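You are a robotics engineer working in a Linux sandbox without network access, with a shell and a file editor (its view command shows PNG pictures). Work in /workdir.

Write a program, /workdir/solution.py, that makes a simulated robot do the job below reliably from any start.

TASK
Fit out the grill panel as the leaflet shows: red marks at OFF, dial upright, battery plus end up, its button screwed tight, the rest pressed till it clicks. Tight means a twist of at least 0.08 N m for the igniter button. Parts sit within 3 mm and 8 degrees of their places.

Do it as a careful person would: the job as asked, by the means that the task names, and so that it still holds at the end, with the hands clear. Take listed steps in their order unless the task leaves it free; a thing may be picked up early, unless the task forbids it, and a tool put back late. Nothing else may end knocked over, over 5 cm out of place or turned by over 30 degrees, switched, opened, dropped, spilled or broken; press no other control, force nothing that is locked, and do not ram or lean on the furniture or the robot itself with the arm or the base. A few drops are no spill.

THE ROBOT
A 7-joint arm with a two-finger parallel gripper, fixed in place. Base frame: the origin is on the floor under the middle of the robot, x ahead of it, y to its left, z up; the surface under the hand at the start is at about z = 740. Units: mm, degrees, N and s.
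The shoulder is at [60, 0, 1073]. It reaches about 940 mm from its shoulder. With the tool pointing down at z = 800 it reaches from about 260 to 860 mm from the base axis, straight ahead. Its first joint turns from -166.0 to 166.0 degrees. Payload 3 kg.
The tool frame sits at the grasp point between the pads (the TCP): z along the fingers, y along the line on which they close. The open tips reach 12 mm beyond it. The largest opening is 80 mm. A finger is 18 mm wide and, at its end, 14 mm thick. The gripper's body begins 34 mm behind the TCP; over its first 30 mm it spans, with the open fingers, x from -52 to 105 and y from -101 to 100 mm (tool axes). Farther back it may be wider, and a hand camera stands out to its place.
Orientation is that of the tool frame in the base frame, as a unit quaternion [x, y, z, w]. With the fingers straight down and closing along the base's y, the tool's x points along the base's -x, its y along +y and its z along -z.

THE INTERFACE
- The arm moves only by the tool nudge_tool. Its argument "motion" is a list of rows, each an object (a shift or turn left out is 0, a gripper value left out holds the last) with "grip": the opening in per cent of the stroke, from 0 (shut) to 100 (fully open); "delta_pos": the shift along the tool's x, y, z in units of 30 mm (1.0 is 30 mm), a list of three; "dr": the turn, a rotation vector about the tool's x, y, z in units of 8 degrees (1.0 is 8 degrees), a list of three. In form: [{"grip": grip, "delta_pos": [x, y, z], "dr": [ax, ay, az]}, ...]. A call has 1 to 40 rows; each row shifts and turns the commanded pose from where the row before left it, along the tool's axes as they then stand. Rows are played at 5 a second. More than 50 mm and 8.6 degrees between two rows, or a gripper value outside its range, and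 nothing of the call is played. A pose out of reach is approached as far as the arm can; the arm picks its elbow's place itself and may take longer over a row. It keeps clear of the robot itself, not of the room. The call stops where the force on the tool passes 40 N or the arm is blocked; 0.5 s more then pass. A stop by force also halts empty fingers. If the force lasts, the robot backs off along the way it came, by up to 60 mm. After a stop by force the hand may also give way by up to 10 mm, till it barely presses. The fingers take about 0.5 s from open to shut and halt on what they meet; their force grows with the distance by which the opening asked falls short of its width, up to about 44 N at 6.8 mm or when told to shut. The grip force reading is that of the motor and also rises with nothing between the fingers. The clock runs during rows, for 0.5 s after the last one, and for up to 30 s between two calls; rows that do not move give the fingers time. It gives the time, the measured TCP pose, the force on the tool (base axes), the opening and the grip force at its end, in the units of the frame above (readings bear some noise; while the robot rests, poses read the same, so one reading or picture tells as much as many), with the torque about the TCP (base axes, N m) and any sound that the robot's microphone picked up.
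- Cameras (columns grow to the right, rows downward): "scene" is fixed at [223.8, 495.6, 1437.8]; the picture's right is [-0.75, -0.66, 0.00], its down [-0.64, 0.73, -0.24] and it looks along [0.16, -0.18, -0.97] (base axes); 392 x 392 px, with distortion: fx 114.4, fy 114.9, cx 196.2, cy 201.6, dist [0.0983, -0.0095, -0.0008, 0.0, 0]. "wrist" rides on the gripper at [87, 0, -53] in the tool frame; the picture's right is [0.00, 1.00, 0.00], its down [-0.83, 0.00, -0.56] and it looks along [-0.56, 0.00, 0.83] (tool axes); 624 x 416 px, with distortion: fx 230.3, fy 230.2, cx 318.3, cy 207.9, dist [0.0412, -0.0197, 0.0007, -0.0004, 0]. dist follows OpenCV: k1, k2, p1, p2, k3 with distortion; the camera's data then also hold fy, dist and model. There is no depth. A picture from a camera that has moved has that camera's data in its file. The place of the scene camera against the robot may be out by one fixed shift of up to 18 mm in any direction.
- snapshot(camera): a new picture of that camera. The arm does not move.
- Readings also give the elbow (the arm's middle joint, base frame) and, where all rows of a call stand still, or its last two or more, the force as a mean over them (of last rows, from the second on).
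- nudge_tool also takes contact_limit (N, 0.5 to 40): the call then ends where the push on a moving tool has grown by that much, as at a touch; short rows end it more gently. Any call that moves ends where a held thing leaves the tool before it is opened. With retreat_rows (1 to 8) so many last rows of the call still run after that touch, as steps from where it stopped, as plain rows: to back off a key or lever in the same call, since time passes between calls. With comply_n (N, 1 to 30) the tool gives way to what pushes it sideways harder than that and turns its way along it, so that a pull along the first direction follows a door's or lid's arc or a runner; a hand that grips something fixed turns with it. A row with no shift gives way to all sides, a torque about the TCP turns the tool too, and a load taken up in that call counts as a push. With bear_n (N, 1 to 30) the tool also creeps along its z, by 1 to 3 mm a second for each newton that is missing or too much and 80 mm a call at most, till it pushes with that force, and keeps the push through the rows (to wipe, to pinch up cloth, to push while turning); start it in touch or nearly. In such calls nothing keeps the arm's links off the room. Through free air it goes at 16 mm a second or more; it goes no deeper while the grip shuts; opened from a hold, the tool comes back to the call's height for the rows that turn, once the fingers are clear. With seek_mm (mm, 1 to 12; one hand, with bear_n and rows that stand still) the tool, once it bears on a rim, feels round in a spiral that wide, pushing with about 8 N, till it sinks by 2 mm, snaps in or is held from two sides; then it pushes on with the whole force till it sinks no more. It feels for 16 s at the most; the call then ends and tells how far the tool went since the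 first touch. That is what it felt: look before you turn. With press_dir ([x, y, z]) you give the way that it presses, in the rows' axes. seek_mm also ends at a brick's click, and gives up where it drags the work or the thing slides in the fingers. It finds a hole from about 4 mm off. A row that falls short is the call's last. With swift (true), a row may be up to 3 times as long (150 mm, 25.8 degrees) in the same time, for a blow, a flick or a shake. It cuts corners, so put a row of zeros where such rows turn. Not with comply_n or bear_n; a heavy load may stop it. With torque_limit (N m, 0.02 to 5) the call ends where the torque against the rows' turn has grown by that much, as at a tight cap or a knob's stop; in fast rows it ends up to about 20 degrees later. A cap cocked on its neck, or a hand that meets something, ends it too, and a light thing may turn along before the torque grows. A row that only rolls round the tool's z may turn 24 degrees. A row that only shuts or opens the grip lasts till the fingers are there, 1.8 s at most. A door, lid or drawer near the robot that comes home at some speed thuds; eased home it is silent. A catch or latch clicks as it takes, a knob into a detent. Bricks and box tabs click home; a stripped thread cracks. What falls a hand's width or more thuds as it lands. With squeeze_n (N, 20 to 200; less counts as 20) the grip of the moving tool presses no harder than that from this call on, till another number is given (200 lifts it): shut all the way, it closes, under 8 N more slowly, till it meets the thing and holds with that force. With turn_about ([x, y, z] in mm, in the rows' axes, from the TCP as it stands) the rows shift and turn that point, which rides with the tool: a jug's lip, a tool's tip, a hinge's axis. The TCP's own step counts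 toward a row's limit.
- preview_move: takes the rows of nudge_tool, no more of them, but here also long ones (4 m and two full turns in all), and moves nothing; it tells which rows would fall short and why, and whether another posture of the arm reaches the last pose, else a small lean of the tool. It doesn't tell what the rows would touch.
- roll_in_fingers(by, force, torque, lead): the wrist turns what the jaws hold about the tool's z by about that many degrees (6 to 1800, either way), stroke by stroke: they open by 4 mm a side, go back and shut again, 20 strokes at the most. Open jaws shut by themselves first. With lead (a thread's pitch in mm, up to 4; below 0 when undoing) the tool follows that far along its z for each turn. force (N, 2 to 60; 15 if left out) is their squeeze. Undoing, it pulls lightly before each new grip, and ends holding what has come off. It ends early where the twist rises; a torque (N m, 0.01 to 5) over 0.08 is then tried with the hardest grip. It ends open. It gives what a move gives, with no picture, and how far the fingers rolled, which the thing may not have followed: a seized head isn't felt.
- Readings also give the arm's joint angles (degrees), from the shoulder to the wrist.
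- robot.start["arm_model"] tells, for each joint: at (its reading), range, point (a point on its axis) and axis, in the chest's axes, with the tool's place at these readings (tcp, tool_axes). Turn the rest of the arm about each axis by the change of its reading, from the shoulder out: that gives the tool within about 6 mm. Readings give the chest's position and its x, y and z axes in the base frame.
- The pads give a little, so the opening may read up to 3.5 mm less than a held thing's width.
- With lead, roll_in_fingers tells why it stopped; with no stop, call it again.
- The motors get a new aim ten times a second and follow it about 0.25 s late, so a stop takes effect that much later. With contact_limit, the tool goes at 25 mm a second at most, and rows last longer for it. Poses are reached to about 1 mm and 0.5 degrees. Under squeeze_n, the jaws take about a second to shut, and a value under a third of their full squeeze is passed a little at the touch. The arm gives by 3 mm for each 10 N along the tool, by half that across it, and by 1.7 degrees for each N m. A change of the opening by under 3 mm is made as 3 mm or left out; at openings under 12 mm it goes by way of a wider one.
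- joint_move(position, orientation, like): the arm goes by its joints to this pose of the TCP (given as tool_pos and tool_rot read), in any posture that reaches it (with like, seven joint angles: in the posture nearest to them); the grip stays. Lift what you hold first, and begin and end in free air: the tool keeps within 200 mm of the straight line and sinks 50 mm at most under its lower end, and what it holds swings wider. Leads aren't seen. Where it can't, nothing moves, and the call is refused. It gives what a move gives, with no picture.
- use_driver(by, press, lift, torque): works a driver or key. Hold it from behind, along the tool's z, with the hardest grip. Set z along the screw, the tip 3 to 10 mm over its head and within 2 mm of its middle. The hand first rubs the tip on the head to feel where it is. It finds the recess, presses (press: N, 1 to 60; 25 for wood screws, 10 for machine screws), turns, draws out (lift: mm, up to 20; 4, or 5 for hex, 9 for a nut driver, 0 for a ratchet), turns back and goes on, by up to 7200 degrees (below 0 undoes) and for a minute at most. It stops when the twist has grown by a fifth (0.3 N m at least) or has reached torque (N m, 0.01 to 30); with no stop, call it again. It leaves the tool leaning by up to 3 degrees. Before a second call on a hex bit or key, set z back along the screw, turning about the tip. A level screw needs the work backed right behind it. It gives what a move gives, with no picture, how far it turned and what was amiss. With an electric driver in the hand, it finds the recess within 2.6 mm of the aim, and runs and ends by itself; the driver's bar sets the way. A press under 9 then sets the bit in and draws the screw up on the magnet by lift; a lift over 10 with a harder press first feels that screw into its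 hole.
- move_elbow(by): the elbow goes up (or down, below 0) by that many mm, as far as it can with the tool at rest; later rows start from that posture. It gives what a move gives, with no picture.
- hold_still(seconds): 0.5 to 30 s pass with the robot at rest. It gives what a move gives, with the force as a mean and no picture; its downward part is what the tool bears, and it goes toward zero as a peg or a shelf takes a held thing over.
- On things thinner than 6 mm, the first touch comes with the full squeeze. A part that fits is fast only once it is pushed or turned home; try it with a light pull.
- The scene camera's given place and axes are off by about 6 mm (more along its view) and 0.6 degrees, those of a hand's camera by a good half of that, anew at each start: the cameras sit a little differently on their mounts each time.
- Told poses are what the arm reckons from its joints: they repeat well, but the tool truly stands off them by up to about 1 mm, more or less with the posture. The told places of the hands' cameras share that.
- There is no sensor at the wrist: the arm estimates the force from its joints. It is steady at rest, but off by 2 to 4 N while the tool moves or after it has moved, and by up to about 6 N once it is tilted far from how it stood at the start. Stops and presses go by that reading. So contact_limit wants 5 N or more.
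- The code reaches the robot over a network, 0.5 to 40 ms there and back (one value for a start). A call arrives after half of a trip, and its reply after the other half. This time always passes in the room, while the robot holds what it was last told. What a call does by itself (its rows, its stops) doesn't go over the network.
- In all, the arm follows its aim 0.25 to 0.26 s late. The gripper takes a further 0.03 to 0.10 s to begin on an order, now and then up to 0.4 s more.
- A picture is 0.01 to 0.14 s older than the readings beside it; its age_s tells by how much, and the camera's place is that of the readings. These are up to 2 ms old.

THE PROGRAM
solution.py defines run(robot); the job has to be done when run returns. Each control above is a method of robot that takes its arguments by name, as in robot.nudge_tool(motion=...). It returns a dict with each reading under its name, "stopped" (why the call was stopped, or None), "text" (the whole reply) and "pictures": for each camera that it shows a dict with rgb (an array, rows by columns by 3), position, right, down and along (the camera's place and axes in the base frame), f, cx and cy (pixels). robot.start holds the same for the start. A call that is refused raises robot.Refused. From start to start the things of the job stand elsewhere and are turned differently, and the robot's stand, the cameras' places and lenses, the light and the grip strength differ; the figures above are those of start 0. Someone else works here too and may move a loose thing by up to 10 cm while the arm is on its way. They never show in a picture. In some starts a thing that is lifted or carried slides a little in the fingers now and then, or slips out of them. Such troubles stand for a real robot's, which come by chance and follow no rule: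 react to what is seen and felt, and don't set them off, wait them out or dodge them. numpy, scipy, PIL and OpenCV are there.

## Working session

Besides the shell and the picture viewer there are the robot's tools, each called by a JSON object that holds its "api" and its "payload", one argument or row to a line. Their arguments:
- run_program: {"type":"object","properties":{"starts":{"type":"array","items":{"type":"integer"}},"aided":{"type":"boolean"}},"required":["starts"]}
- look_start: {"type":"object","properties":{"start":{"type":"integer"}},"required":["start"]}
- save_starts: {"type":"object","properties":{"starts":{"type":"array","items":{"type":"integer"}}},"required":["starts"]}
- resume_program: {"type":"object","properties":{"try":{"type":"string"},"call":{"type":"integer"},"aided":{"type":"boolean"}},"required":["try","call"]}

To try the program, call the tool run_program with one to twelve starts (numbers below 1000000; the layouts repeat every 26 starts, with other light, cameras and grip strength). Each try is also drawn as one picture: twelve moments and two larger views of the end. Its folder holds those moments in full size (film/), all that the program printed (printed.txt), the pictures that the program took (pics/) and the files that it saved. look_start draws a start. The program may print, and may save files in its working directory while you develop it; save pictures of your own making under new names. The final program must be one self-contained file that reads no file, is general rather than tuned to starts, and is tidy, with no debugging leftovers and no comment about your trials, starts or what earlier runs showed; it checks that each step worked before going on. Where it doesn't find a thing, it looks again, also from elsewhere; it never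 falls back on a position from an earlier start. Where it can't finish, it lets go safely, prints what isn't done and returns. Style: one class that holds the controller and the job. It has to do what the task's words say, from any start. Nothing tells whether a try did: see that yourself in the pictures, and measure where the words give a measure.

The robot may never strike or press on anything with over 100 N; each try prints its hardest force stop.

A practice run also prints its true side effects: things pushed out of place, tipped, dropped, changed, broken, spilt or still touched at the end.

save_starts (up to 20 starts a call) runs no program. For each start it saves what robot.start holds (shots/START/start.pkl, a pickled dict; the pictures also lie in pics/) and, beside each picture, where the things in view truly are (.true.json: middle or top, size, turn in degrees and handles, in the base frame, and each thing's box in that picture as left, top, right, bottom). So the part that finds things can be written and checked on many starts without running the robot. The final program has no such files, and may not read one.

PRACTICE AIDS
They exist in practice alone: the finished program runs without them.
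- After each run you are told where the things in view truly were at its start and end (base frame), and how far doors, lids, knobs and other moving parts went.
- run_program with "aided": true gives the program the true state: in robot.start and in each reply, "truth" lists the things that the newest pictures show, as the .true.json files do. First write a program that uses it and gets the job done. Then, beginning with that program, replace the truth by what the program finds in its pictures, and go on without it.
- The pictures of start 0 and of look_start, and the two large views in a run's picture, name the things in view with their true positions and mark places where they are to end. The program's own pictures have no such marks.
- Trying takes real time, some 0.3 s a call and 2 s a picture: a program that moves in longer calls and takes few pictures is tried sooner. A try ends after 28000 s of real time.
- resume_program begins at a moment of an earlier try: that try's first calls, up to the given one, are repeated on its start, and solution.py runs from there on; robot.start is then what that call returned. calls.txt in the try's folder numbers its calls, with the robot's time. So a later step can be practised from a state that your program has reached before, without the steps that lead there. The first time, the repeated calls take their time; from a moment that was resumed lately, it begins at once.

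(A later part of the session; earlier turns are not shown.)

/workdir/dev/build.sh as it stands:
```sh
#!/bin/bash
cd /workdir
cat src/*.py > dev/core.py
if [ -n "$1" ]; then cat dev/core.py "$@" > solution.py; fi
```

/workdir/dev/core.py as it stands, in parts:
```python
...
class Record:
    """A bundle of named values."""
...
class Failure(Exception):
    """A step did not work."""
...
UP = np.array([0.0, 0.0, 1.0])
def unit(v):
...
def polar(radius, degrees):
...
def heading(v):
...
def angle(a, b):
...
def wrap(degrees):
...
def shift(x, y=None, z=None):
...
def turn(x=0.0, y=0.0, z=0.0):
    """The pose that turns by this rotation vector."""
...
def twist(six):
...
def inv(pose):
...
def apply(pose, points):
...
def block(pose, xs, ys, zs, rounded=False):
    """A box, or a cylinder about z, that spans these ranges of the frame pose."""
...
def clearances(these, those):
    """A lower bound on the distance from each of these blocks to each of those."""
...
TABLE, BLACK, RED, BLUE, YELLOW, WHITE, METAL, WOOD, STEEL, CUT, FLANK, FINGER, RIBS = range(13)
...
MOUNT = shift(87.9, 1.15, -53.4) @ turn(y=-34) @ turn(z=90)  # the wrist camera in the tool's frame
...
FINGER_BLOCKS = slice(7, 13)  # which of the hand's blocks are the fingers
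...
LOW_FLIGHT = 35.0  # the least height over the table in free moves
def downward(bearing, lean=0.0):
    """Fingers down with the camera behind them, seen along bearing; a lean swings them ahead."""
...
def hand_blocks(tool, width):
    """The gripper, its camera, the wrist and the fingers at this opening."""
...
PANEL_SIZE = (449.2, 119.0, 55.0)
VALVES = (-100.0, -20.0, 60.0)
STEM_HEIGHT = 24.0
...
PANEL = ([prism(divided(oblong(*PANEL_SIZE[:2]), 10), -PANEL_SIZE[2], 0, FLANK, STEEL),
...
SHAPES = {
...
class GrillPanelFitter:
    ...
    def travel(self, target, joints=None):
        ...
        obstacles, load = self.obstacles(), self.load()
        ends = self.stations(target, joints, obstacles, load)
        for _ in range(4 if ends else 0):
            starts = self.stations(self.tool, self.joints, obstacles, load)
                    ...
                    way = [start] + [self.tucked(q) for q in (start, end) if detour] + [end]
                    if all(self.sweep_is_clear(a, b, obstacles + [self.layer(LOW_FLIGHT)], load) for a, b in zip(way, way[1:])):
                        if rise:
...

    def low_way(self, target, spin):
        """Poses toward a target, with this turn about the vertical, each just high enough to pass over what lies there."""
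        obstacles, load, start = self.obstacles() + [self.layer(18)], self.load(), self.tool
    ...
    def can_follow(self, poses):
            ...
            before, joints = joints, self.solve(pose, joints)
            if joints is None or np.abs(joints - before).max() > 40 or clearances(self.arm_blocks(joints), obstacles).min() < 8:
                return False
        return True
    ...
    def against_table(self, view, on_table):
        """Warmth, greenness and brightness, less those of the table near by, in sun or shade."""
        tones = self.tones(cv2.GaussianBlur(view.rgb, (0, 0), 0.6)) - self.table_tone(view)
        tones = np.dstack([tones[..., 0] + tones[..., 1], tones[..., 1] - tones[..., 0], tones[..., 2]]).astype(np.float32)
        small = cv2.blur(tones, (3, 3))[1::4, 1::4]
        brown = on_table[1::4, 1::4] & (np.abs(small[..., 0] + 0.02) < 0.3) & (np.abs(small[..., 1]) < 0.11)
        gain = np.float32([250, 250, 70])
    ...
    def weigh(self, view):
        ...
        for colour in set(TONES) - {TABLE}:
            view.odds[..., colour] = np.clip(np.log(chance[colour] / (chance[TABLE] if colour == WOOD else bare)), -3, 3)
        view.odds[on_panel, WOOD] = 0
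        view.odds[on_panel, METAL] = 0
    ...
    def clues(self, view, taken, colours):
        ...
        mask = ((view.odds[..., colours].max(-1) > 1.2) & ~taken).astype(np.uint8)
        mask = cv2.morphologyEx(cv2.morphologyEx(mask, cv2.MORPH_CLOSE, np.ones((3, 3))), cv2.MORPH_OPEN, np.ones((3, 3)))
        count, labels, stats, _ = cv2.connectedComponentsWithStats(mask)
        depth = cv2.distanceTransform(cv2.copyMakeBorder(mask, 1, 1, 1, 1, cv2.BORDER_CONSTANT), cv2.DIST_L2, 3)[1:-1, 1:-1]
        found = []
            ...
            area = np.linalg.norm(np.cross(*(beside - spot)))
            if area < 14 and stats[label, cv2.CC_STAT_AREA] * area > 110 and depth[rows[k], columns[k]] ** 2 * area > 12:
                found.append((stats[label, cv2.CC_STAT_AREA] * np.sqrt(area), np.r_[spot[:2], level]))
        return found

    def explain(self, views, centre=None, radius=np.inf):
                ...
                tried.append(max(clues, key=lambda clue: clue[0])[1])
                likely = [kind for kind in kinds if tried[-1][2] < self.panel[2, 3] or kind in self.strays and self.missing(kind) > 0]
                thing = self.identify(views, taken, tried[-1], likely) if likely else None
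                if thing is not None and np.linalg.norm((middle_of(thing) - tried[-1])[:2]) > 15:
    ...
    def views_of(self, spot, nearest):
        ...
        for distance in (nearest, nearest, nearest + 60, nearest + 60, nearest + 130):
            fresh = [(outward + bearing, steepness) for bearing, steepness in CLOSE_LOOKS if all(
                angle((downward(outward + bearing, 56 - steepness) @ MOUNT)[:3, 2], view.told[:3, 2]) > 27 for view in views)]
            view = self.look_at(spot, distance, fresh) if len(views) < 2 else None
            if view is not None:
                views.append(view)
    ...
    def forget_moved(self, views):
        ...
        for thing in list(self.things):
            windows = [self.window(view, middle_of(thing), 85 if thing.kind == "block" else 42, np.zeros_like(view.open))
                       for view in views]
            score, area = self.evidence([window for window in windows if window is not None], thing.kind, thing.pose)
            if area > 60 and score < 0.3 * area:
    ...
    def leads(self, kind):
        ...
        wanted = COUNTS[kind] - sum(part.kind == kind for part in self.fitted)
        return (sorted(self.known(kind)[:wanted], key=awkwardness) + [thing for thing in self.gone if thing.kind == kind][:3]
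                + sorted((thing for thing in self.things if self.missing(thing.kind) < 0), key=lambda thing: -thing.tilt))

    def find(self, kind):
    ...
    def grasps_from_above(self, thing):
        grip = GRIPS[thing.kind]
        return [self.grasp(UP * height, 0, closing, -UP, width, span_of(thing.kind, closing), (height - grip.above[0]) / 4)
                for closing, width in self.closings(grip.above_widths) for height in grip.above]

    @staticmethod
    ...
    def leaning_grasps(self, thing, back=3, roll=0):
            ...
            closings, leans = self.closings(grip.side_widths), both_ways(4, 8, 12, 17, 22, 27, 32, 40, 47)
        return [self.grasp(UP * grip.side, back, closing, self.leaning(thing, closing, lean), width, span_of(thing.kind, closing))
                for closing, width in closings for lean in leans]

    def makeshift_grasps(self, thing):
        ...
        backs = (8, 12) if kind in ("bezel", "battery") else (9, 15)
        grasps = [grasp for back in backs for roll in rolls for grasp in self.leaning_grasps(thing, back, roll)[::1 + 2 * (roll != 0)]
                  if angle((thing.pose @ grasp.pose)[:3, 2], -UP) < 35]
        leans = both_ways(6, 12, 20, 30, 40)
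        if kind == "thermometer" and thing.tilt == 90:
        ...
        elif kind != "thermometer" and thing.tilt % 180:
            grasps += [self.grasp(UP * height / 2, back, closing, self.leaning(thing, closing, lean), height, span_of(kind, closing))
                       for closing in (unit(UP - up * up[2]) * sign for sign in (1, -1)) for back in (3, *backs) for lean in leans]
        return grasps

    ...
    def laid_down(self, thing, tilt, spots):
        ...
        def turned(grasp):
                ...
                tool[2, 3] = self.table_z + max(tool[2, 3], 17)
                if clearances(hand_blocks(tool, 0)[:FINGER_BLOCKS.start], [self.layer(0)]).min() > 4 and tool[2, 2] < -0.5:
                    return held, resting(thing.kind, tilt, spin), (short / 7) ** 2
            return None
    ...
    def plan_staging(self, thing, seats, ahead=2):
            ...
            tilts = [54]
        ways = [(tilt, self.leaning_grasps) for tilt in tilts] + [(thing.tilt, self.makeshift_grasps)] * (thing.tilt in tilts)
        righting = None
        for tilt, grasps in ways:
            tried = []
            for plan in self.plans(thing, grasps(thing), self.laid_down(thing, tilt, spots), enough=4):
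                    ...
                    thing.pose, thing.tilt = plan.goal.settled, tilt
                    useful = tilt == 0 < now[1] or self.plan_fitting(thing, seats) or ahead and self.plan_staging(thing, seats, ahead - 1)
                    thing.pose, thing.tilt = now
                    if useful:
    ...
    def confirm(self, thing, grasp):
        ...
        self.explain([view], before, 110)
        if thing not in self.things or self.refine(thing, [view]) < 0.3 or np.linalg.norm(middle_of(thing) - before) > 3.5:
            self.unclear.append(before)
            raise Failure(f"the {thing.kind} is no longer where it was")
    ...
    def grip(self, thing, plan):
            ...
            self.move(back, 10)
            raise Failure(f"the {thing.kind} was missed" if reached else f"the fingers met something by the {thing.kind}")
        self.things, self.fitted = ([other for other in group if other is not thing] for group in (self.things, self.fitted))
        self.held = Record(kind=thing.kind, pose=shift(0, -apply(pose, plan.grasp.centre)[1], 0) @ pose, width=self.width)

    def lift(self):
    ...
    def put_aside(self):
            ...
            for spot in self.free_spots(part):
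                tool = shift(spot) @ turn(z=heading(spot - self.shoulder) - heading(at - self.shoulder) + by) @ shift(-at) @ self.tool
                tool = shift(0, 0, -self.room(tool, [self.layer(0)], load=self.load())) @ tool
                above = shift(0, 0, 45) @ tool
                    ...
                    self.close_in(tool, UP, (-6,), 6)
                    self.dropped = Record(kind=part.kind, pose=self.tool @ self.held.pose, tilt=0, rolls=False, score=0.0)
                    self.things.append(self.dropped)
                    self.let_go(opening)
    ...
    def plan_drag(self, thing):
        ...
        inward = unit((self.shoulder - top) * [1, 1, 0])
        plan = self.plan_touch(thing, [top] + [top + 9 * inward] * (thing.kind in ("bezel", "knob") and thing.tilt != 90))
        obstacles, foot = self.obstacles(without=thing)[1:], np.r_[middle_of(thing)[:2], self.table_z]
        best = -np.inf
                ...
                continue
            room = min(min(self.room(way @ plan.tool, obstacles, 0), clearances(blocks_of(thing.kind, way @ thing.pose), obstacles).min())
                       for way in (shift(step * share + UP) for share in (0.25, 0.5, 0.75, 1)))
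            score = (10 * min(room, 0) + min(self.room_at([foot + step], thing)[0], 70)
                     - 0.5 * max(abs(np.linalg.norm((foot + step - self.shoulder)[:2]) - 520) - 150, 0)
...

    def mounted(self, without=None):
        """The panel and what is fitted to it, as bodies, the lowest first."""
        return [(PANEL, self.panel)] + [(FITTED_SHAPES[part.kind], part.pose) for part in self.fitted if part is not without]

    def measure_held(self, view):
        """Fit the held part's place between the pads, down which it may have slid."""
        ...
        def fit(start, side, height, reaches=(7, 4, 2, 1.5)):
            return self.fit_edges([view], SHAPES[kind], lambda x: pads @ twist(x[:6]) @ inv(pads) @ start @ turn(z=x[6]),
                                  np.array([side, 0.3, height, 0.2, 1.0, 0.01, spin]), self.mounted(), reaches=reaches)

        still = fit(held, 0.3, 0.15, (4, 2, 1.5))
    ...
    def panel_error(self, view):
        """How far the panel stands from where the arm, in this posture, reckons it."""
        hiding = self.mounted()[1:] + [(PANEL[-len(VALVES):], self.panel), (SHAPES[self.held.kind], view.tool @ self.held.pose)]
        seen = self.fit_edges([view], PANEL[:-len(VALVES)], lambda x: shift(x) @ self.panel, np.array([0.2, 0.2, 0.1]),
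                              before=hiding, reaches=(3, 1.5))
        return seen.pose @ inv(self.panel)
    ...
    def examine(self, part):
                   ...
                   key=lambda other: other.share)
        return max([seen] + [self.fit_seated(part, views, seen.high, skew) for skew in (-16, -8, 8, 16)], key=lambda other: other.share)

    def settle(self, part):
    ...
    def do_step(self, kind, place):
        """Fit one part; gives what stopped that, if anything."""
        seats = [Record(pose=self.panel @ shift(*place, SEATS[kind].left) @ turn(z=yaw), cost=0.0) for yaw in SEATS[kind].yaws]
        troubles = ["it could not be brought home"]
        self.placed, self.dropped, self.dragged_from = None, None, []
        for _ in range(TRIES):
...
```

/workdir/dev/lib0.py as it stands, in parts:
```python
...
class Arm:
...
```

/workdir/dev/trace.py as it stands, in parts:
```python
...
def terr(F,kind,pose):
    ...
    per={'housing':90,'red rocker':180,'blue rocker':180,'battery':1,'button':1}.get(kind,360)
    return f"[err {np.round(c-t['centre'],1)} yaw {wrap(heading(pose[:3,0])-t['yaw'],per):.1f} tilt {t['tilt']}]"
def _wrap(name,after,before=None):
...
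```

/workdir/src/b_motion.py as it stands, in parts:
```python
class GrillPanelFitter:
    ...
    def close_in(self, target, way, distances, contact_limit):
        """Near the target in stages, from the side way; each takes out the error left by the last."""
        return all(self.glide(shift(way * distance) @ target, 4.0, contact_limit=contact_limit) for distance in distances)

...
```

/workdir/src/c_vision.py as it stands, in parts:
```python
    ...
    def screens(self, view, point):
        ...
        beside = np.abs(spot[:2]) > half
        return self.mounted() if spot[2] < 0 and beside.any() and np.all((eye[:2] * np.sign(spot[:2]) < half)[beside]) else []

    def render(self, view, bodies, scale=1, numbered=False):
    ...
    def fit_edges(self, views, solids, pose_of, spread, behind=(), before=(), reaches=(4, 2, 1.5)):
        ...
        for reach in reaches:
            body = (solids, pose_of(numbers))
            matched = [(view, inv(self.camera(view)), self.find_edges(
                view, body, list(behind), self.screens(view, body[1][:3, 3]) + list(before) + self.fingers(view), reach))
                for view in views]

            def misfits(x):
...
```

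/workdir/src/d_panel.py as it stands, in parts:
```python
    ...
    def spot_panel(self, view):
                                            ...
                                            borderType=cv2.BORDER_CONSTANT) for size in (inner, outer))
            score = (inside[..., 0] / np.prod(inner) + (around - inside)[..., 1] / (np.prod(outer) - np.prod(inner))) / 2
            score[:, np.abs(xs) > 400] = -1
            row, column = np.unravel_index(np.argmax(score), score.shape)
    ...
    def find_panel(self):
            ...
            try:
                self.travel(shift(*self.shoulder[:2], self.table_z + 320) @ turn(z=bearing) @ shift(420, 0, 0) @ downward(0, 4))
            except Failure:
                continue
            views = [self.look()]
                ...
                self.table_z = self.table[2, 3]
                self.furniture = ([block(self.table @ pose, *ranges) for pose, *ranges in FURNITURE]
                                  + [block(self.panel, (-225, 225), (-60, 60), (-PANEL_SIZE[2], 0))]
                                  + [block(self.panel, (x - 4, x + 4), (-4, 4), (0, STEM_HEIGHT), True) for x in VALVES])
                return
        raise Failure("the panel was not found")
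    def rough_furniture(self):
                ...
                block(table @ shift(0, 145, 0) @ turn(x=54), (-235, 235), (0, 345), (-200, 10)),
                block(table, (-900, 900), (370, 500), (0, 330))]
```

```bash
cd /workdir && python - <<'EOF'
def sub(f,a,b):
    s=open('src/'+f).read(); assert s.count(a)==1,(f,a,s.count(a))
    open('src/'+f,'w').write(s.replace(a,b))
B='b_motion.py'; T='b_travel.py'; V='c_vision.py'; P='d_panel.py'; E='e_parts.py'; G='f_grasp.py'; J='g_job.py'
sub(B,'''        return all(self.glide(shift(way * distance) @ target, 4.0, contact_limit=contact_limit) for distance in distances)''',
'''        return all(self.glide(shift(way * left) @ target, 4.0, contact_limit=contact_limit) for left in distances)''')
sub(T,'''        ends = self.stations(target, joints, obstacles, load)
''','''        shunned = obstacles + [self.layer(LOW_FLIGHT)]
        ends = self.stations(target, joints, obstacles, load)
''')
sub(T,'self.sweep_is_clear(a, b, obstacles + [self.layer(LOW_FLIGHT)], load)','self.sweep_is_clear(a, b, shunned, load)')
sub(T,'"""Poses toward a target, with this turn about the vertical, each just high enough to pass over what lies there."""',
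      '"""Poses toward a target, with this turn about the vertical, each just high enough to pass what lies there."""')
sub(T,'''            if joints is None or np.abs(joints - before).max() > 40 or clearances(self.arm_blocks(joints), obstacles).min() < 8:
''','''            if (joints is None or np.abs(joints - before).max() > 40
                    or clearances(self.arm_blocks(joints), obstacles).min() < 8):
''')
sub(V,'''        return self.mounted() if spot[2] < 0 and beside.any() and np.all((eye[:2] * np.sign(spot[:2]) < half)[beside]) else []
''','''        across = eye[:2] * np.sign(spot[:2]) < half
        return self.mounted() if spot[2] < 0 and beside.any() and across[beside].all() else []
''')
sub(V,'''            body = (solids, pose_of(numbers))
            matched = [(view, inv(self.camera(view)), self.find_edges(
                view, body, list(behind), self.screens(view, body[1][:3, 3]) + list(before) + self.fingers(view), reach))
                for view in views]
''','''            now, matched = pose_of(numbers), []
            for view in views:
                hiding = self.screens(view, now[:3, 3]) + list(before) + self.fingers(view)
                edges = self.find_edges(view, (solids, now), list(behind), hiding, reach)
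                matched.append((view, inv(self.camera(view)), edges))
''')
sub(P,'''            score = (inside[..., 0] / np.prod(inner) + (around - inside)[..., 1] / (np.prod(outer) - np.prod(inner))) / 2
''','''            border = np.prod(outer) - np.prod(inner)
            score = (inside[..., 0] / np.prod(inner) + (around - inside)[..., 1] / border) / 2
''')
sub(P,'''            try:
                self.travel(shift(*self.shoulder[:2], self.table_z + 320) @ turn(z=bearing) @ shift(420, 0, 0) @ downward(0, 4))
''','''            lookout = shift(*self.shoulder[:2] + polar(420, bearing), self.table_z + 320)
            try:
                self.travel(lookout @ downward(bearing, 4))
''')
sub(P,'''                self.furniture = ([block(self.table @ pose, *ranges) for pose, *ranges in FURNITURE]
                                  + [block(self.panel, (-225, 225), (-60, 60), (-PANEL_SIZE[2], 0))]
                                  + [block(self.panel, (x - 4, x + 4), (-4, 4), (0, STEM_HEIGHT), True) for x in VALVES])
''','''                self.furniture = self.measured_furniture()
''')
sub(P,'''                block(table, (-900, 900), (370, 500), (0, 330))]
''','''                block(table, (-900, 900), (370, 500), (0, 330))]

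    def measured_furniture(self):
        """What stands round the panel, then the panel itself and its valve stems."""
        return ([block(self.table @ pose, *ranges) for pose, *ranges in FURNITURE]
                + [block(self.panel, (-225, 225), (-60, 60), (-PANEL_SIZE[2], 0))]
                + [block(self.panel, (x - 4, x + 4), (-4, 4), (0, STEM_HEIGHT), True) for x in VALVES])
''')
sub(E,'''        tones = self.tones(cv2.GaussianBlur(view.rgb, (0, 0), 0.6)) - self.table_tone(view)
        tones = np.dstack([tones[..., 0] + tones[..., 1], tones[..., 1] - tones[..., 0], tones[..., 2]]).astype(np.float32)
''','''        tones = self.tones(cv2.GaussianBlur(view.rgb, (0, 0), 0.6)) - self.table_tone(view)
        red_green, green_blue, brightness = np.moveaxis(tones, -1, 0)
        tones = np.dstack([red_green + green_blue, green_blue - red_green, brightness]).astype(np.float32)
''')
sub(E,'''            view.odds[..., colour] = np.clip(np.log(chance[colour] / (chance[TABLE] if colour == WOOD else bare)), -3, 3)
''','''            against = chance[TABLE] if colour == WOOD else bare
            view.odds[..., colour] = np.clip(np.log(chance[colour] / against), -3, 3)
''')
sub(E,'''        mask = cv2.morphologyEx(cv2.morphologyEx(mask, cv2.MORPH_CLOSE, np.ones((3, 3))), cv2.MORPH_OPEN, np.ones((3, 3)))
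''','''        for operation in (cv2.MORPH_CLOSE, cv2.MORPH_OPEN):
            mask = cv2.morphologyEx(mask, operation, np.ones((3, 3)))
''')
sub(E,'cv2.distanceTransform(cv2.copyMakeBorder(mask, 1, 1, 1, 1, cv2.BORDER_CONSTANT), cv2.DIST_L2, 3)','cv2.distanceTransform(np.pad(mask, 1), cv2.DIST_L2, 3)')
sub(E,'''            if area < 14 and stats[label, cv2.CC_STAT_AREA] * area > 110 and depth[rows[k], columns[k]] ** 2 * area > 12:
                found.append((stats[label, cv2.CC_STAT_AREA] * np.sqrt(area), np.r_[spot[:2], level]))
''','''            size = stats[label, cv2.CC_STAT_AREA]
            if area < 14 and size * area > 110 and depth[rows[k], columns[k]] ** 2 * area > 12:
                found.append((size * np.sqrt(area), np.r_[spot[:2], level]))
''')
sub(E,'''                likely = [kind for kind in kinds if tried[-1][2] < self.panel[2, 3] or kind in self.strays and self.missing(kind) > 0]
''','''                on_table = tried[-1][2] < self.panel[2, 3]
                likely = [kind for kind in kinds if on_table or kind in self.strays and self.missing(kind) > 0]
''')
sub(E,'''            fresh = [(outward + bearing, steepness) for bearing, steepness in CLOSE_LOOKS if all(
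                angle((downward(outward + bearing, 56 - steepness) @ MOUNT)[:3, 2], view.told[:3, 2]) > 27 for view in views)]
''','''            fresh = [(outward + bearing, steepness) for bearing, steepness in CLOSE_LOOKS
                     if all(angle((downward(outward + bearing, 56 - steepness) @ MOUNT)[:3, 2], view.told[:3, 2]) > 27
                            for view in views)]
''')
sub(E,'''            windows = [self.window(view, middle_of(thing), 85 if thing.kind == "block" else 42, np.zeros_like(view.open))
                       for view in views]
''','''            radius = 85 if thing.kind == "block" else 42
            windows = [self.window(view, middle_of(thing), radius, np.zeros_like(view.open)) for view in views]
''')
sub(E,'''        return (sorted(self.known(kind)[:wanted], key=awkwardness) + [thing for thing in self.gone if thing.kind == kind][:3]
                + sorted((thing for thing in self.things if self.missing(thing.kind) < 0), key=lambda thing: -thing.tilt))
''','''        surplus = [thing for thing in self.things if self.missing(thing.kind) < 0]
        return (sorted(self.known(kind)[:wanted], key=awkwardness)
                + [thing for thing in self.gone if thing.kind == kind][:3]
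                + sorted(surplus, key=lambda thing: -thing.tilt))
''')
sub(G,'''        return [self.grasp(UP * height, 0, closing, -UP, width, span_of(thing.kind, closing), (height - grip.above[0]) / 4)
''','''        return [self.grasp(UP * height, 0, closing, -UP, width, span_of(thing.kind, closing),
                           cost=(height - grip.above[0]) / 4)
''')
sub(G,'''        return [self.grasp(UP * grip.side, back, closing, self.leaning(thing, closing, lean), width, span_of(thing.kind, closing))
''','''        return [self.grasp(UP * grip.side, back, closing, self.leaning(thing, closing, lean), width,
                           span_of(thing.kind, closing))
''')
sub(G,'''        grasps = [grasp for back in backs for roll in rolls for grasp in self.leaning_grasps(thing, back, roll)[::1 + 2 * (roll != 0)]
''','''        grasps = [grasp for back in backs for roll in rolls
                  for grasp in self.leaning_grasps(thing, back, roll)[::3 if roll else 1]
''')
sub(G,'''            grasps += [self.grasp(UP * height / 2, back, closing, self.leaning(thing, closing, lean), height, span_of(kind, closing))
                       for closing in (unit(UP - up * up[2]) * sign for sign in (1, -1)) for back in (3, *backs) for lean in leans]
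''','''            lengthwise = unit(UP - up * up[2])
            grasps += [self.grasp(UP * height / 2, back, closing, self.leaning(thing, closing, lean), height,
                                  span_of(kind, closing))
                       for closing in (lengthwise, -lengthwise) for back in (3, *backs) for lean in leans]
''')
sub(G,'''                if clearances(hand_blocks(tool, 0)[:FINGER_BLOCKS.start], [self.layer(0)]).min() > 4 and tool[2, 2] < -0.5:
''','''                hand = hand_blocks(tool, 0)[:FINGER_BLOCKS.start]
                if clearances(hand, [self.layer(0)]).min() > 4 and tool[2, 2] < -0.5:
''')
sub(G,'''        ways = [(tilt, self.leaning_grasps) for tilt in tilts] + [(thing.tilt, self.makeshift_grasps)] * (thing.tilt in tilts)
''','''        ways = [(tilt, self.leaning_grasps) for tilt in tilts]
        if thing.tilt in tilts:
            ways.append((thing.tilt, self.makeshift_grasps))
''')
sub(G,'''                    useful = tilt == 0 < now[1] or self.plan_fitting(thing, seats) or ahead and self.plan_staging(thing, seats, ahead - 1)
''','''                    useful = (tilt == 0 < now[1] or self.plan_fitting(thing, seats)
                              or ahead and self.plan_staging(thing, seats, ahead - 1))
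''')
sub(G,'''        if thing not in self.things or self.refine(thing, [view]) < 0.3 or np.linalg.norm(middle_of(thing) - before) > 3.5:
''','''        if (thing not in self.things or self.refine(thing, [view]) < 0.3
                or np.linalg.norm(middle_of(thing) - before) > 3.5):
''')
sub(G,'''            raise Failure(f"the {thing.kind} was missed" if reached else f"the fingers met something by the {thing.kind}")
        self.things, self.fitted = ([other for other in group if other is not thing] for group in (self.things, self.fitted))
        self.held = Record(kind=thing.kind, pose=shift(0, -apply(pose, plan.grasp.centre)[1], 0) @ pose, width=self.width)
''','''            raise Failure(f"the {thing.kind} was missed" if reached else f"the way to the {thing.kind} was blocked")
        self.things = [other for other in self.things if other is not thing]
        self.fitted = [other for other in self.fitted if other is not thing]
        centred = shift(0, -apply(pose, plan.grasp.centre)[1], 0) @ pose
        self.held = Record(kind=thing.kind, pose=centred, width=self.width)
''')
sub(G,'''                tool = shift(spot) @ turn(z=heading(spot - self.shoulder) - heading(at - self.shoulder) + by) @ shift(-at) @ self.tool
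''','''                swing = heading(spot - self.shoulder) - heading(at - self.shoulder) + by
                tool = shift(spot) @ turn(z=swing) @ shift(-at) @ self.tool
''')
sub(G,'''                    self.dropped = Record(kind=part.kind, pose=self.tool @ self.held.pose, tilt=0, rolls=False, score=0.0)
''','''                    left_at = self.tool @ self.held.pose
                    self.dropped = Record(kind=part.kind, pose=left_at, tilt=0, rolls=False, score=0.0)
''')
sub(G,'''        plan = self.plan_touch(thing, [top] + [top + 9 * inward] * (thing.kind in ("bezel", "knob") and thing.tilt != 90))
''','''        broad = thing.kind in ("bezel", "knob") and thing.tilt != 90
        plan = self.plan_touch(thing, [top, top + 9 * inward] if broad else [top])
''')
sub(G,'''            room = min(min(self.room(way @ plan.tool, obstacles, 0), clearances(blocks_of(thing.kind, way @ thing.pose), obstacles).min())
''','''            room = min(min(self.room(way @ plan.tool, obstacles, 0),
                           clearances(blocks_of(thing.kind, way @ thing.pose), obstacles).min())
''')
sub(J,'''    def mounted(self, without=None):
        """The panel and what is fitted to it, as bodies, the lowest first."""
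        return [(PANEL, self.panel)] + [(FITTED_SHAPES[part.kind], part.pose) for part in self.fitted if part is not without]
''','''    def mounted(self, without=None):
        """The panel and what is fitted to it, as bodies, the lowest first."""
        parts = [(FITTED_SHAPES[part.kind], part.pose) for part in self.fitted if part is not without]
        return [(PANEL, self.panel)] + parts
''')
sub(J,'''            return self.fit_edges([view], SHAPES[kind], lambda x: pads @ twist(x[:6]) @ inv(pads) @ start @ turn(z=x[6]),
''','''            return self.fit_edges([view], SHAPES[kind],
                                  lambda x: pads @ twist(x[:6]) @ inv(pads) @ start @ turn(z=x[6]),
''')
sub(J,'''        hiding = self.mounted()[1:] + [(PANEL[-len(VALVES):], self.panel), (SHAPES[self.held.kind], view.tool @ self.held.pose)]
        seen = self.fit_edges([view], PANEL[:-len(VALVES)], lambda x: shift(x) @ self.panel, np.array([0.2, 0.2, 0.1]),
''','''        plate, stems = PANEL[:-len(VALVES)], PANEL[-len(VALVES):]
        hiding = self.mounted()[1:] + [(stems, self.panel), (SHAPES[self.held.kind], view.tool @ self.held.pose)]
        seen = self.fit_edges([view], plate, lambda x: shift(x) @ self.panel, np.array([0.2, 0.2, 0.1]),
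''')
sub(J,'''        return max([seen] + [self.fit_seated(part, views, seen.high, skew) for skew in (-16, -8, 8, 16)], key=lambda other: other.share)
''','''        turned = [self.fit_seated(part, views, seen.high, skew) for skew in (-16, -8, 8, 16)]
        return max([seen] + turned, key=lambda other: other.share)
''')
sub(J,'''        seats = [Record(pose=self.panel @ shift(*place, SEATS[kind].left) @ turn(z=yaw), cost=0.0) for yaw in SEATS[kind].yaws]
''','''        seats = [Record(pose=self.panel @ shift(*place, SEATS[kind].left) @ turn(z=yaw), cost=0.0)
                 for yaw in SEATS[kind].yaws]
''')
# dev helpers
s=open('dev/trace.py').read().replace("wrap(heading(pose[:3,0])-t['yaw'],per)","(heading(pose[:3,0])-t['yaw']+per/2)%per-per/2"); open('dev/trace.py','w').write(s)
s=open('dev/dbg.py').read(); open('dev/dbg.py','w').write(s)
EOF
dev/build.sh; awk 'length>120 {print FILENAME":"FNR": "$0}' src/*.py; python - <<'EOF'
import ast,builtins,symtable
src=open('/workdir/dev/core.py').read()
tree=ast.parse(src)
top=symtable.symtable(src,'core','exec')
defined={s.get_name() for s in top.get_symbols() if s.is_assigned() or s.is_imported() or s.is_namespace()}
used=set()
def walk(t):
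    for s in t.get_symbols():
        if s.is_global() and s.is_referenced() or (t is top and s.is_referenced()): used.add(s.get_name())
        if t.get_type()=='function' and s.is_local() and not s.is_referenced() and not s.is_parameter() and s.get_name() not in('_',):
            if not any(s.get_name() in c.get_frees() for c in t.get_children() if c.get_type()=='function'): print('unused local',t.get_name(),s.get_name())
        if t.get_type()=='function' and s.is_parameter() and not s.is_referenced() and s.get_name() not in('self','.0'):
            if not any(s.get_name() in c.get_frees() for c in t.get_children() if c.get_type()=='function'): print('unused param',t.get_name(),s.get_name())
    for c in t.get_children(): walk(c)
walk(top)
print('undefined',[n for n in used if n not in defined and not hasattr(builtins,n)])
print('unused',[n for n in defined if n not in used])
cls=[n for n in tree.body if isinstance(n,ast.ClassDef) and n.name=='GrillPanelFitter'][0]
attrs={n.attr for n in ast.walk(tree) if isinstance(n,ast.Attribute)}
print('unused methods',[f.name for f in cls.body if isinstance(f,ast.FunctionDef) and f.name not in attrs and f.name!='__init__'])
EOF
wc dev/core.py; sed -n 1,30p dev/cover.py
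```

```text
unused param divided pieces
unused param band inner
unused param band outer
unused param band z
unused param band colour
unused local genexpr side
unused param blocks_of pose
unused param shape_above level
unused local postures roll
unused local postures side
unused param glide step
unused local travel detour
unused param obstacles without
unused local find_edges spacing
unused local misfits pose
unused local misfits error
unused local misfits pose
unused local look_on_panel back
unused local ground shrink
unused param identify spot
unused local identify radius
unused local identify shifts
unused local identify lifts
unused local identify rests
unused param explain centre
unused param explain radius
unused local explain colours
unused local explain on_table
unused local forget_moved radius
unused param leaning_grasps back
unused local leaning_grasps leans
unused local makeshift_grasps height
unused local makeshift_grasps rolls
unused local makeshift_grasps leans
unused local goals settled
unused local goals cost
unused local goals facing
unused param lambda grasp
unused param lambda grasp
unused param mounted without
unused param do_step place
undefined []
unused ['FAINT_EDGES', 'b', 'run']
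unused methods []
  2033  12672 107324 dev/core.py
exec(open('/workdir/dev/tplan.py').read().split("if __name__")[0])
W=load('/workdir/dev/worlds.pkl')
for r,m,P in load('/workdir/dev/cal.pkl'): s=int(r.split('start')[1])%26; W[s]=(P,W[s][1])
for s,(P,T) in W.items():
    if abs(abs(wrap(heading(P[:3,0]),90))-45)<3: P[:2,3]=(P[:2,3]/50).round()*50
def put(F,kind,tilt,xy,yaw,spin=0,lift=0):
    return Record(kind=kind,tilt=tilt,pose=shift(*xy,F.table_z+lift)@turn(z=yaw)@resting(kind,tilt,spin),score=1000,rolls=False)
def make(s,rng):
    F=fitter(s); P,T=W[s]; F.panel=shift(0,0,795-P[2,3])@P; F.table_z=740.
    F.furniture=([block(F.table@pose,*ranges) for pose,*ranges in FURNITURE]+[block(F.panel,(-225,225),(-60,60),(-PANEL_SIZE[2],0))]+[block(F.panel,(x-4,x+4),(-4,4),(0,STEM_HEIGHT),True) for x in VALVES])
    for t in T:
        k=NAMES.get(t['name'])
        if not k or k=='battery': continue
        tilt=min((r[0] for r in RESTS[k]),key=lambda x:abs(x-t['tilt']))
        F.things.append(put(F,k,tilt,t['centre'][:2],rng.uniform(0,360) if k=='thermometer' and tilt else t['yaw']))
        if k=='block': F.things.append(put(F,'battery',0,apply(F.things[-1].pose,[40,0,0])[:2],0,lift=20))
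    return F
def seats_for(F,kind,place): return [Record(pose=F.panel@shift(*place,SEATS[kind].left)@turn(z=yaw),cost=0.0) for yaw in SEATS[kind].yaws]
def skip(F,th,place):
    F.things.remove(th); F.fitted.append(Record(kind=th.kind,pose=F.panel@shift(*place,SEATS[th.kind].home)))
def desc(F,th): return f"{th.kind}{th.tilt} p={apply(inv(F.table),middle_of(th))[:2].round()} r={np.linalg.norm((middle_of(th)-F.shoulder)[:2]):.0f} room={clearances(blocks_of(th.kind,th.pose),F.obstacles(without=th)[1:]).min():.0f}"
def case(seed,mode):
    rng=np.random.default_rng(seed); s=seed%26; F=make(s,rng); n=rng.integers(len(STEPS))
    for kind,place in STEPS[:n]:
        L=F.leads(kind)
        if L: skip(F,L[0],place)
    kind,place=STEPS[n]; L=F.leads(kind)
    if not L: return None
    th=L[0]; F.things.remove(th)
    for _ in range(200):
```

```bash
cd /workdir && sed -i 's/wrap(heading(P\[:3,0\]),90)/((heading(P[:3,0])+45)%90-45)/' dev/cover.py && sed -n 30,80p dev/cover.py | cut -c1-200 && (OMP_NUM_THREADS=1 timeout 500 python dev/cover.py nominal 16 2>&1 | tail -25)
```

```text
    for _ in range(200):
        xy=middle_of(th)[:2]+polar(rng.uniform(30,100),rng.uniform(0,360)); tilt,spin=th.tilt,0
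        if mode=='drop':
            tilt,spins,_=RESTS[kind][rng.integers(len(RESTS[kind]))]; spin=spins[0]
            if (kind,tilt)==('thermometer',0): continue
            if rng.random()<.5: xy=apply(F.panel,[place[0],0,0])[:2]+polar(rng.uniform(60,200),rng.uniform(0,360))
        elif kind=='battery': tilt=90
        new=put(F,kind,tilt,xy,rng.uniform(0,360),spin)
        if clearances(blocks_of(kind,new.pose),F.obstacles()[1:]).min()>3 and apply(inv(F.table),[*xy,0])[1]>-290: break
    F.things.append(new); return F,new,place
if __name__=='__main__':
  if sys.argv[1]=='nominal':
    for s in map(int,sys.argv[2:]):
        F=make(s%26,np.random.default_rng(s)); msg=[]; t0=time.time()
        for kind,place in STEPS:
            L=F.leads(kind)
            if not L: continue
            d=desc(F,L[0]); o=' '.join(solve_part(F,L[0],place)).strip()
            if 'NONE' in o or 'LOOP' in o or 'DRAG' in o: msg.append(d+': '+o)
        print(s,f'{time.time()-t0:.0f}s',' | '.join(msg),flush=True)
  else:
    bad=drags=0; seeds=range(int(sys.argv[2]),int(sys.argv[3])); t0=time.time()
    for seed in seeds:
        c=case(seed,sys.argv[1])
        if not c: continue
        F,th,place=c; d=desc(F,th); o=' '.join(solve_part(F,th,place))
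        drags+='DRAG' in o
        if 'NONE' in o or 'LOOP' in o: bad+=1; print(seed,d,o,flush=True)
    print('drags',drags,'bad',bad,'of',len(seeds),f'{time.time()-t0:.0f}s')
16 34s 
```

```bash
cd /workdir && dev/build.sh && cp dev/core.py solution.py && python -c "import solution; print('ok')" && cp -r src src_tidy1
```

```text
ok
```

{"api": "run_program", "payload": {
  "starts": [33,65,40,43,45,48],
  "aided": false
}}

```text
start 33: the program ran to its end; ended at 770 s after 401 calls; force stops 0; side effects: none; picture: runs/035_start33/film.png
truly, at the start (base frame, mm): knob bezel middle [355.0, 204.0, 747.0], turned 105.0 degrees; knob bezel middle [483.0, 238.0, 747.0], turned -36.0 degrees; knob bezel middle [620.0, 219.0, 747.0], turned 38.0 degrees; igniter battery middle [682.0, -446.0, 785.0], turned -90.0 degrees; burner knob middle [357.0, 322.0, 754.0], turned -41.0 degrees; burner knob middle [481.0, 418.0, 754.0], turned 102.0 degrees; burner knob middle [597.0, 364.0, 754.0], turned -81.0 degrees; grill thermometer middle [606.0, -368.0, 763.0], turned 56.0 degrees; igniter housing middle [457.0, -549.0, 754.0], turned 176.0 degrees; igniter button middle [534.0, -494.0, 754.0], turned 142.0 degrees; blue rocker middle [387.0, -194.0, 751.0], turned 80.0 degrees; red rocker middle [469.0, -309.0, 751.0], turned -13.0 degrees
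truly, at the end (base frame, mm): knob bezel middle [567.0, -126.0, 798.0], turned -90.0 degrees; knob bezel middle [567.0, 34.0, 798.0], turned -90.0 degrees; knob bezel middle [567.0, -46.0, 798.0], turned -90.0 degrees; burner knob middle [567.0, -46.0, 819.0], turned -90.0 degrees; burner knob middle [567.0, 34.0, 819.0], turned -90.0 degrees; burner knob middle [567.0, -126.0, 819.0], turned -90.0 degrees; grill thermometer middle [567.0, 109.0, 787.0], turned -90.0 degrees; igniter housing middle [567.0, -196.0, 786.0], turned -90.0 degrees; igniter button middle [567.0, -196.0, 814.0], turned -159.0 degrees; blue rocker middle [595.0, -256.0, 793.0], turned 90.0 degrees; red rocker middle [539.0, -256.0, 793.0], turned -90.0 degrees; parts block middle [682.0, -406.0, 759.0], turned -90.0 degrees; leaflet middle [831.0, -71.0, 873.0], turned -90.0 degrees

start 65: the program ran to its end; ended at 991 s after 490 calls; force stops 0; side effects: none; picture: runs/035_start65/film.png
truly, at the start (base frame, mm): knob bezel middle [622.0, -207.0, 747.0], turned 74.0 degrees; knob bezel middle [752.0, -223.0, 747.0], turned -39.0 degrees; knob bezel middle [453.0, -231.0, 747.0], turned -144.0 degrees; burner knob middle [724.0, -348.0, 754.0], turned 51.0 degrees; burner knob middle [760.0, -51.0, 754.0], turned -80.0 degrees; burner knob middle [819.0, -343.0, 754.0], turned 89.0 degrees; grill thermometer middle [143.0, -546.0, 763.0], turned 80.0 degrees; igniter housing middle [246.0, -566.0, 754.0], turned -103.0 degrees; igniter button middle [86.0, -615.0, 754.0], turned -154.0 degrees; blue rocker middle [314.0, -363.0, 751.0], turned 49.0 degrees; red rocker middle [248.0, -807.0, 751.0], turned 56.0 degrees
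truly, at the end (base frame, mm): knob bezel middle [518.0, -433.0, 798.0], turned -135.0 degrees; knob bezel middle [462.0, -490.0, 798.0], turned -134.0 degrees; knob bezel middle [575.0, -377.0, 798.0], turned -136.0 degrees; burner knob middle [519.0, -434.0, 819.0], turned -135.0 degrees; burner knob middle [575.0, -377.0, 819.0], turned -134.0 degrees; burner knob middle [462.0, -490.0, 819.0], turned -136.0 degrees; grill thermometer middle [628.0, -324.0, 787.0], turned -138.0 degrees; igniter housing middle [412.0, -540.0, 786.0], turned -45.0 degrees; igniter button middle [412.0, -540.0, 814.0], turned -130.0 degrees; blue rocker middle [390.0, -602.0, 793.0], turned 45.0 degrees; red rocker middle [350.0, -562.0, 793.0], turned 45.0 degrees; parts block middle [291.0, -711.0, 759.0], turned -161.0 degrees; leaflet middle [687.0, -638.0, 873.0], turned -135.0 degrees

start 40: the program ran to its end; ended at 973 s after 504 calls; force stops 2, the hardest at 40 N; side effects: none; picture: runs/035_start40/film.png
truly, at the start (base frame, mm): knob bezel middle [408.0, 309.0, 747.0], turned -132.0 degrees; knob bezel middle [319.0, 594.0, 747.0], turned 8.0 degrees; knob bezel middle [254.0, 413.0, 747.0], turned -119.0 degrees; igniter battery middle [838.0, 180.0, 785.0], turned -27.0 degrees; burner knob middle [156.0, 680.0, 754.0], turned -173.0 degrees; burner knob middle [416.0, 625.0, 754.0], turned -159.0 degrees; burner knob middle [155.0, 499.0, 754.0], turned 138.0 degrees; grill thermometer middle [773.0, 300.0, 763.0], turned -167.0 degrees; igniter housing middle [627.0, 123.0, 754.0], turned 0.0 degrees; igniter button middle [686.0, 67.0, 754.0], turned 99.0 degrees; blue rocker middle [832.0, 82.0, 751.0], turned 43.0 degrees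; red rocker middle [458.0, 228.0, 751.0], turned 100.0 degrees
truly, at the end (base frame, mm): knob bezel middle [427.0, 475.0, 798.0], turned -45.0 degrees; knob bezel middle [540.0, 362.0, 798.0], turned -45.0 degrees; knob bezel middle [484.0, 419.0, 798.0], turned -45.0 degrees; burner knob middle [483.0, 419.0, 819.0], turned -45.0 degrees; burner knob middle [540.0, 362.0, 819.0], turned -45.0 degrees; burner knob middle [427.0, 475.0, 819.0], turned -45.0 degrees; grill thermometer middle [374.0, 528.0, 787.0], turned -45.0 degrees; igniter housing middle [589.0, 313.0, 786.0], turned -45.0 degrees; igniter button middle [589.0, 313.0, 814.0], turned 126.0 degrees; blue rocker middle [652.0, 290.0, 793.0], turned 135.0 degrees; red rocker middle [612.0, 250.0, 793.0], turned 135.0 degrees; parts block middle [802.0, 198.0, 759.0], turned -27.0 degrees; leaflet middle [688.0, 587.0, 873.0], turned -45.0 degrees

start 43: the program ran to its end; ended at 1473 s after 435 calls; force stops 0; side effects: none; picture: runs/035_start43/film.png
truly, at the start (base frame, mm): knob bezel middle [494.0, 431.0, 747.0], turned 150.0 degrees; knob bezel middle [422.0, 262.0, 747.0], turned -37.0 degrees; knob bezel middle [515.0, 536.0, 747.0], turned 64.0 degrees; burner knob middle [596.0, 350.0, 754.0], turned 106.0 degrees; burner knob middle [610.0, 470.0, 754.0], turned -142.0 degrees; burner knob middle [357.0, 388.0, 754.0], turned 179.0 degrees; grill thermometer middle [447.0, -386.0, 763.0], turned 121.0 degrees; igniter housing middle [534.0, -218.0, 754.0], turned -31.0 degrees; igniter button middle [327.0, -289.0, 754.0], turned -53.0 degrees; red rocker middle [441.0, -117.0, 751.0], turned -34.0 degrees
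truly, at the end (base frame, mm): knob bezel middle [567.0, 96.0, 798.0], turned -90.0 degrees; knob bezel middle [567.0, 176.0, 798.0], turned -90.0 degrees; knob bezel middle [567.0, 16.0, 798.0], turned -90.0 degrees; burner knob middle [567.0, 96.0, 819.0], turned -90.0 degrees; burner knob middle [567.0, 16.0, 819.0], turned -89.0 degrees; burner knob middle [567.0, 176.0, 819.0], turned -90.0 degrees; grill thermometer middle [567.0, 251.0, 788.0], turned -90.0 degrees; igniter housing middle [567.0, -54.0, 786.0], turned 0.0 degrees; igniter button middle [567.0, -54.0, 814.0], turned 10.0 degrees; blue rocker middle [595.0, -114.0, 793.0], turned 90.0 degrees; red rocker middle [441.0, -117.0, 751.0], turned -34.0 degrees; parts block middle [667.0, -260.0, 759.0], turned -93.0 degrees; leaflet middle [831.0, 71.0, 873.0], turned -90.0 degrees
Not done: the red rocker: no clear way to a pose

start 45: the program ran to its end; ended at 1004 s after 513 calls; force stops 0; side effects: none; picture: runs/035_start45/film.png
truly, at the start (base frame, mm): knob bezel middle [146.0, 393.0, 747.0], turned -60.0 degrees; knob bezel middle [214.0, 701.0, 747.0], turned 160.0 degrees; knob bezel middle [321.0, 803.0, 747.0], turned 74.0 degrees; igniter battery middle [727.0, 351.0, 785.0], turned -40.0 degrees; burner knob middle [40.0, 561.0, 754.0], turned -167.0 degrees; burner knob middle [83.0, 637.0, 754.0], turned -164.0 degrees; burner knob middle [218.0, 823.0, 754.0], turned -27.0 degrees; grill thermometer middle [576.0, 312.0, 763.0], turned -84.0 degrees; igniter housing middle [400.0, 368.0, 754.0], turned -57.0 degrees; igniter button middle [652.0, 164.0, 754.0], turned -97.0 degrees; blue rocker middle [449.0, 246.0, 751.0], turned 46.0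 degrees; red rocker middle [711.0, 230.0, 751.0], turned -84.0 degrees
truly, at the end (base frame, mm): knob bezel middle [327.0, 576.0, 798.0], turned -45.0 degrees; knob bezel middle [383.0, 518.0, 798.0], turned -45.0 degrees; knob bezel middle [440.0, 462.0, 798.0], turned -45.0 degrees; burner knob middle [327.0, 575.0, 819.0], turned -45.0 degrees; burner knob middle [383.0, 519.0, 819.0], turned -44.0 degrees; burner knob middle [440.0, 462.0, 819.0], turned -45.0 degrees; grill thermometer middle [274.0, 628.0, 787.0], turned -45.0 degrees; igniter housing middle [489.0, 413.0, 786.0], turned 135.0 degrees; igniter button middle [489.0, 413.0, 814.0], turned -49.0 degrees; blue rocker middle [552.0, 390.0, 793.0], turned -45.0 degrees; red rocker middle [512.0, 350.0, 793.0], turned -45.0 degrees; parts block middle [697.0, 377.0, 759.0], turned -40.0 degrees; leaflet middle [588.0, 687.0, 873.0], turned -45.0 degrees

start 48: the program ran to its end; ended at 883 s after 455 calls; force stops 0; side effects: none; picture: runs/035_start48/film.png
truly, at the start (base frame, mm): knob bezel middle [188.0, 634.0, 747.0], turned -131.0 degrees; knob bezel middle [129.0, 472.0, 747.0], turned 38.0 degrees; knob bezel middle [362.0, 411.0, 747.0], turned -70.0 degrees; igniter battery middle [746.0, 304.0, 785.0], turned -44.0 degrees; burner knob middle [62.0, 707.0, 754.0], turned -4.0 degrees; burner knob middle [302.0, 674.0, 754.0], turned -63.0 degrees; burner knob middle [207.0, 740.0, 754.0], turned 93.0 degrees; grill thermometer middle [781.0, 189.0, 763.0], turned -158.0 degrees; igniter housing middle [478.0, 129.0, 754.0], turned -59.0 degrees; igniter button middle [657.0, 148.0, 754.0], turned 90.0 degrees; blue rocker middle [554.0,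 28.0, 751.0], turned -170.0 degrees; red rocker middle [404.0, 337.0, 751.0], turned -63.0 degrees
truly, at the end (base frame, mm): knob bezel middle [490.0, 412.0, 798.0], turned -45.0 degrees; knob bezel middle [377.0, 525.0, 798.0], turned -45.0 degrees; knob bezel middle [433.0, 469.0, 798.0], turned -45.0 degrees; burner knob middle [377.0, 525.0, 819.0], turned -45.0 degrees; burner knob middle [433.0, 469.0, 819.0], turned -45.0 degrees; burner knob middle [490.0, 412.0, 819.0], turned -45.0 degrees; grill thermometer middle [324.0, 578.0, 787.0], turned -45.0 degrees; igniter housing middle [539.0, 363.0, 786.0], turned -45.0 degrees; igniter button middle [539.0, 363.0, 814.0], turned 126.0 degrees; blue rocker middle [602.0, 340.0, 793.0], turned -45.0 degrees; red rocker middle [562.0, 300.0, 793.0], turned -45.0 degrees; parts block middle [717.0, 332.0, 759.0], turned -44.0 degrees; leaflet middle [638.0, 637.0, 873.0], turned -45.0 degrees
```

```bash
cd /workdir && ls runs/035_start43 runs/035_start43/pics | head -30; tail -75 runs/035_start43/calls.txt | cut -c1-200
```

```text
runs/035_start43:
calls.txt
film
film.png
pics
printed.txt
solution.py

runs/035_start43/pics:
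000_scene.json
000_scene.png
000_wrist.json
000_wrist.png
005_wrist.json
005_wrist.png
009_wrist.json
009_wrist.png
011_wrist.json
011_wrist.png
014_wrist.json
014_wrist.png
018_wrist.json
018_wrist.png
020_wrist.json
020_wrist.png
023_wrist.json
023_wrist.png
026_wrist.json
026_wrist.png
029_wrist.json
361 990.2 s joint_move
362 990.2 s snapshot
363 993.5 s joint_move
364 993.5 s snapshot
365 997.0 s nudge_tool
366 1020.4 s nudge_tool
367 1049.5 s nudge_tool
368 1081.8 s nudge_tool
369 1114.1 s nudge_tool
370 1117.8 s joint_move
371 1117.8 s snapshot
372 1121.4 s joint_move
373 1121.4 s snapshot
374 1125.7 s nudge_tool
375 1158.0 s nudge_tool
376 1190.7 s nudge_tool
377 1223.0 s nudge_tool
378 1255.3 s nudge_tool
379 1259.0 s joint_move
380 1259.0 s snapshot
381 1262.6 s joint_move
382 1262.6 s snapshot
383 1266.9 s nudge_tool
384 1295.9 s nudge_tool
385 1329.0 s nudge_tool
386 1359.7 s nudge_tool
387 1392.0 s nudge_tool
388 1394.6 s joint_move
389 1396.5 s joint_move
390 1396.5 s snapshot
391 1400.2 s joint_move
392 1400.2 s snapshot
393 1403.7 s nudge_tool
394 1406.5 s joint_move
395 1407.4 s nudge_tool
396 1407.4 s snapshot
397 1409.9 s nudge_tool
398 1411.2 s nudge_tool
399 1412.3 s nudge_tool
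400 1413.7 s nudge_tool
401 1415.2 s nudge_tool
402 1419.7 s nudge_tool
403 1421.4 s nudge_tool
404 1422.9 s nudge_tool
405 1423.8 s nudge_tool
406 1426.3 s nudge_tool
407 1427.7 s nudge_tool
408 1429.1 s joint_move
409 1429.1 s snapshot
410 1432.7 s joint_move
411 1432.7 s snapshot
412 1435.8 s nudge_tool
413 1438.4 s joint_move
414 1438.4 s snapshot
415 1440.8 s nudge_tool
416 1442.1 s nudge_tool
417 1443.2 s nudge_tool
418 1444.3 s nudge_tool
419 1445.8 s nudge_tool
420 1450.0 s nudge_tool
421 1450.0 s snapshot
422 1451.2 s nudge_tool
423 1452.3 s nudge_tool
424 1453.2 s nudge_tool
425 1453.9 s nudge_tool
426 1455.9 s nudge_tool
427 1458.0 s nudge_tool
428 1460.1 s nudge_tool
429 1462.2 s nudge_tool
430 1463.9 s nudge_tool
431 1465.2 s nudge_tool
432 1467.7 s nudge_tool
433 1467.7 s snapshot
434 1470.3 s nudge_tool
435 1472.6 s nudge_tool
```

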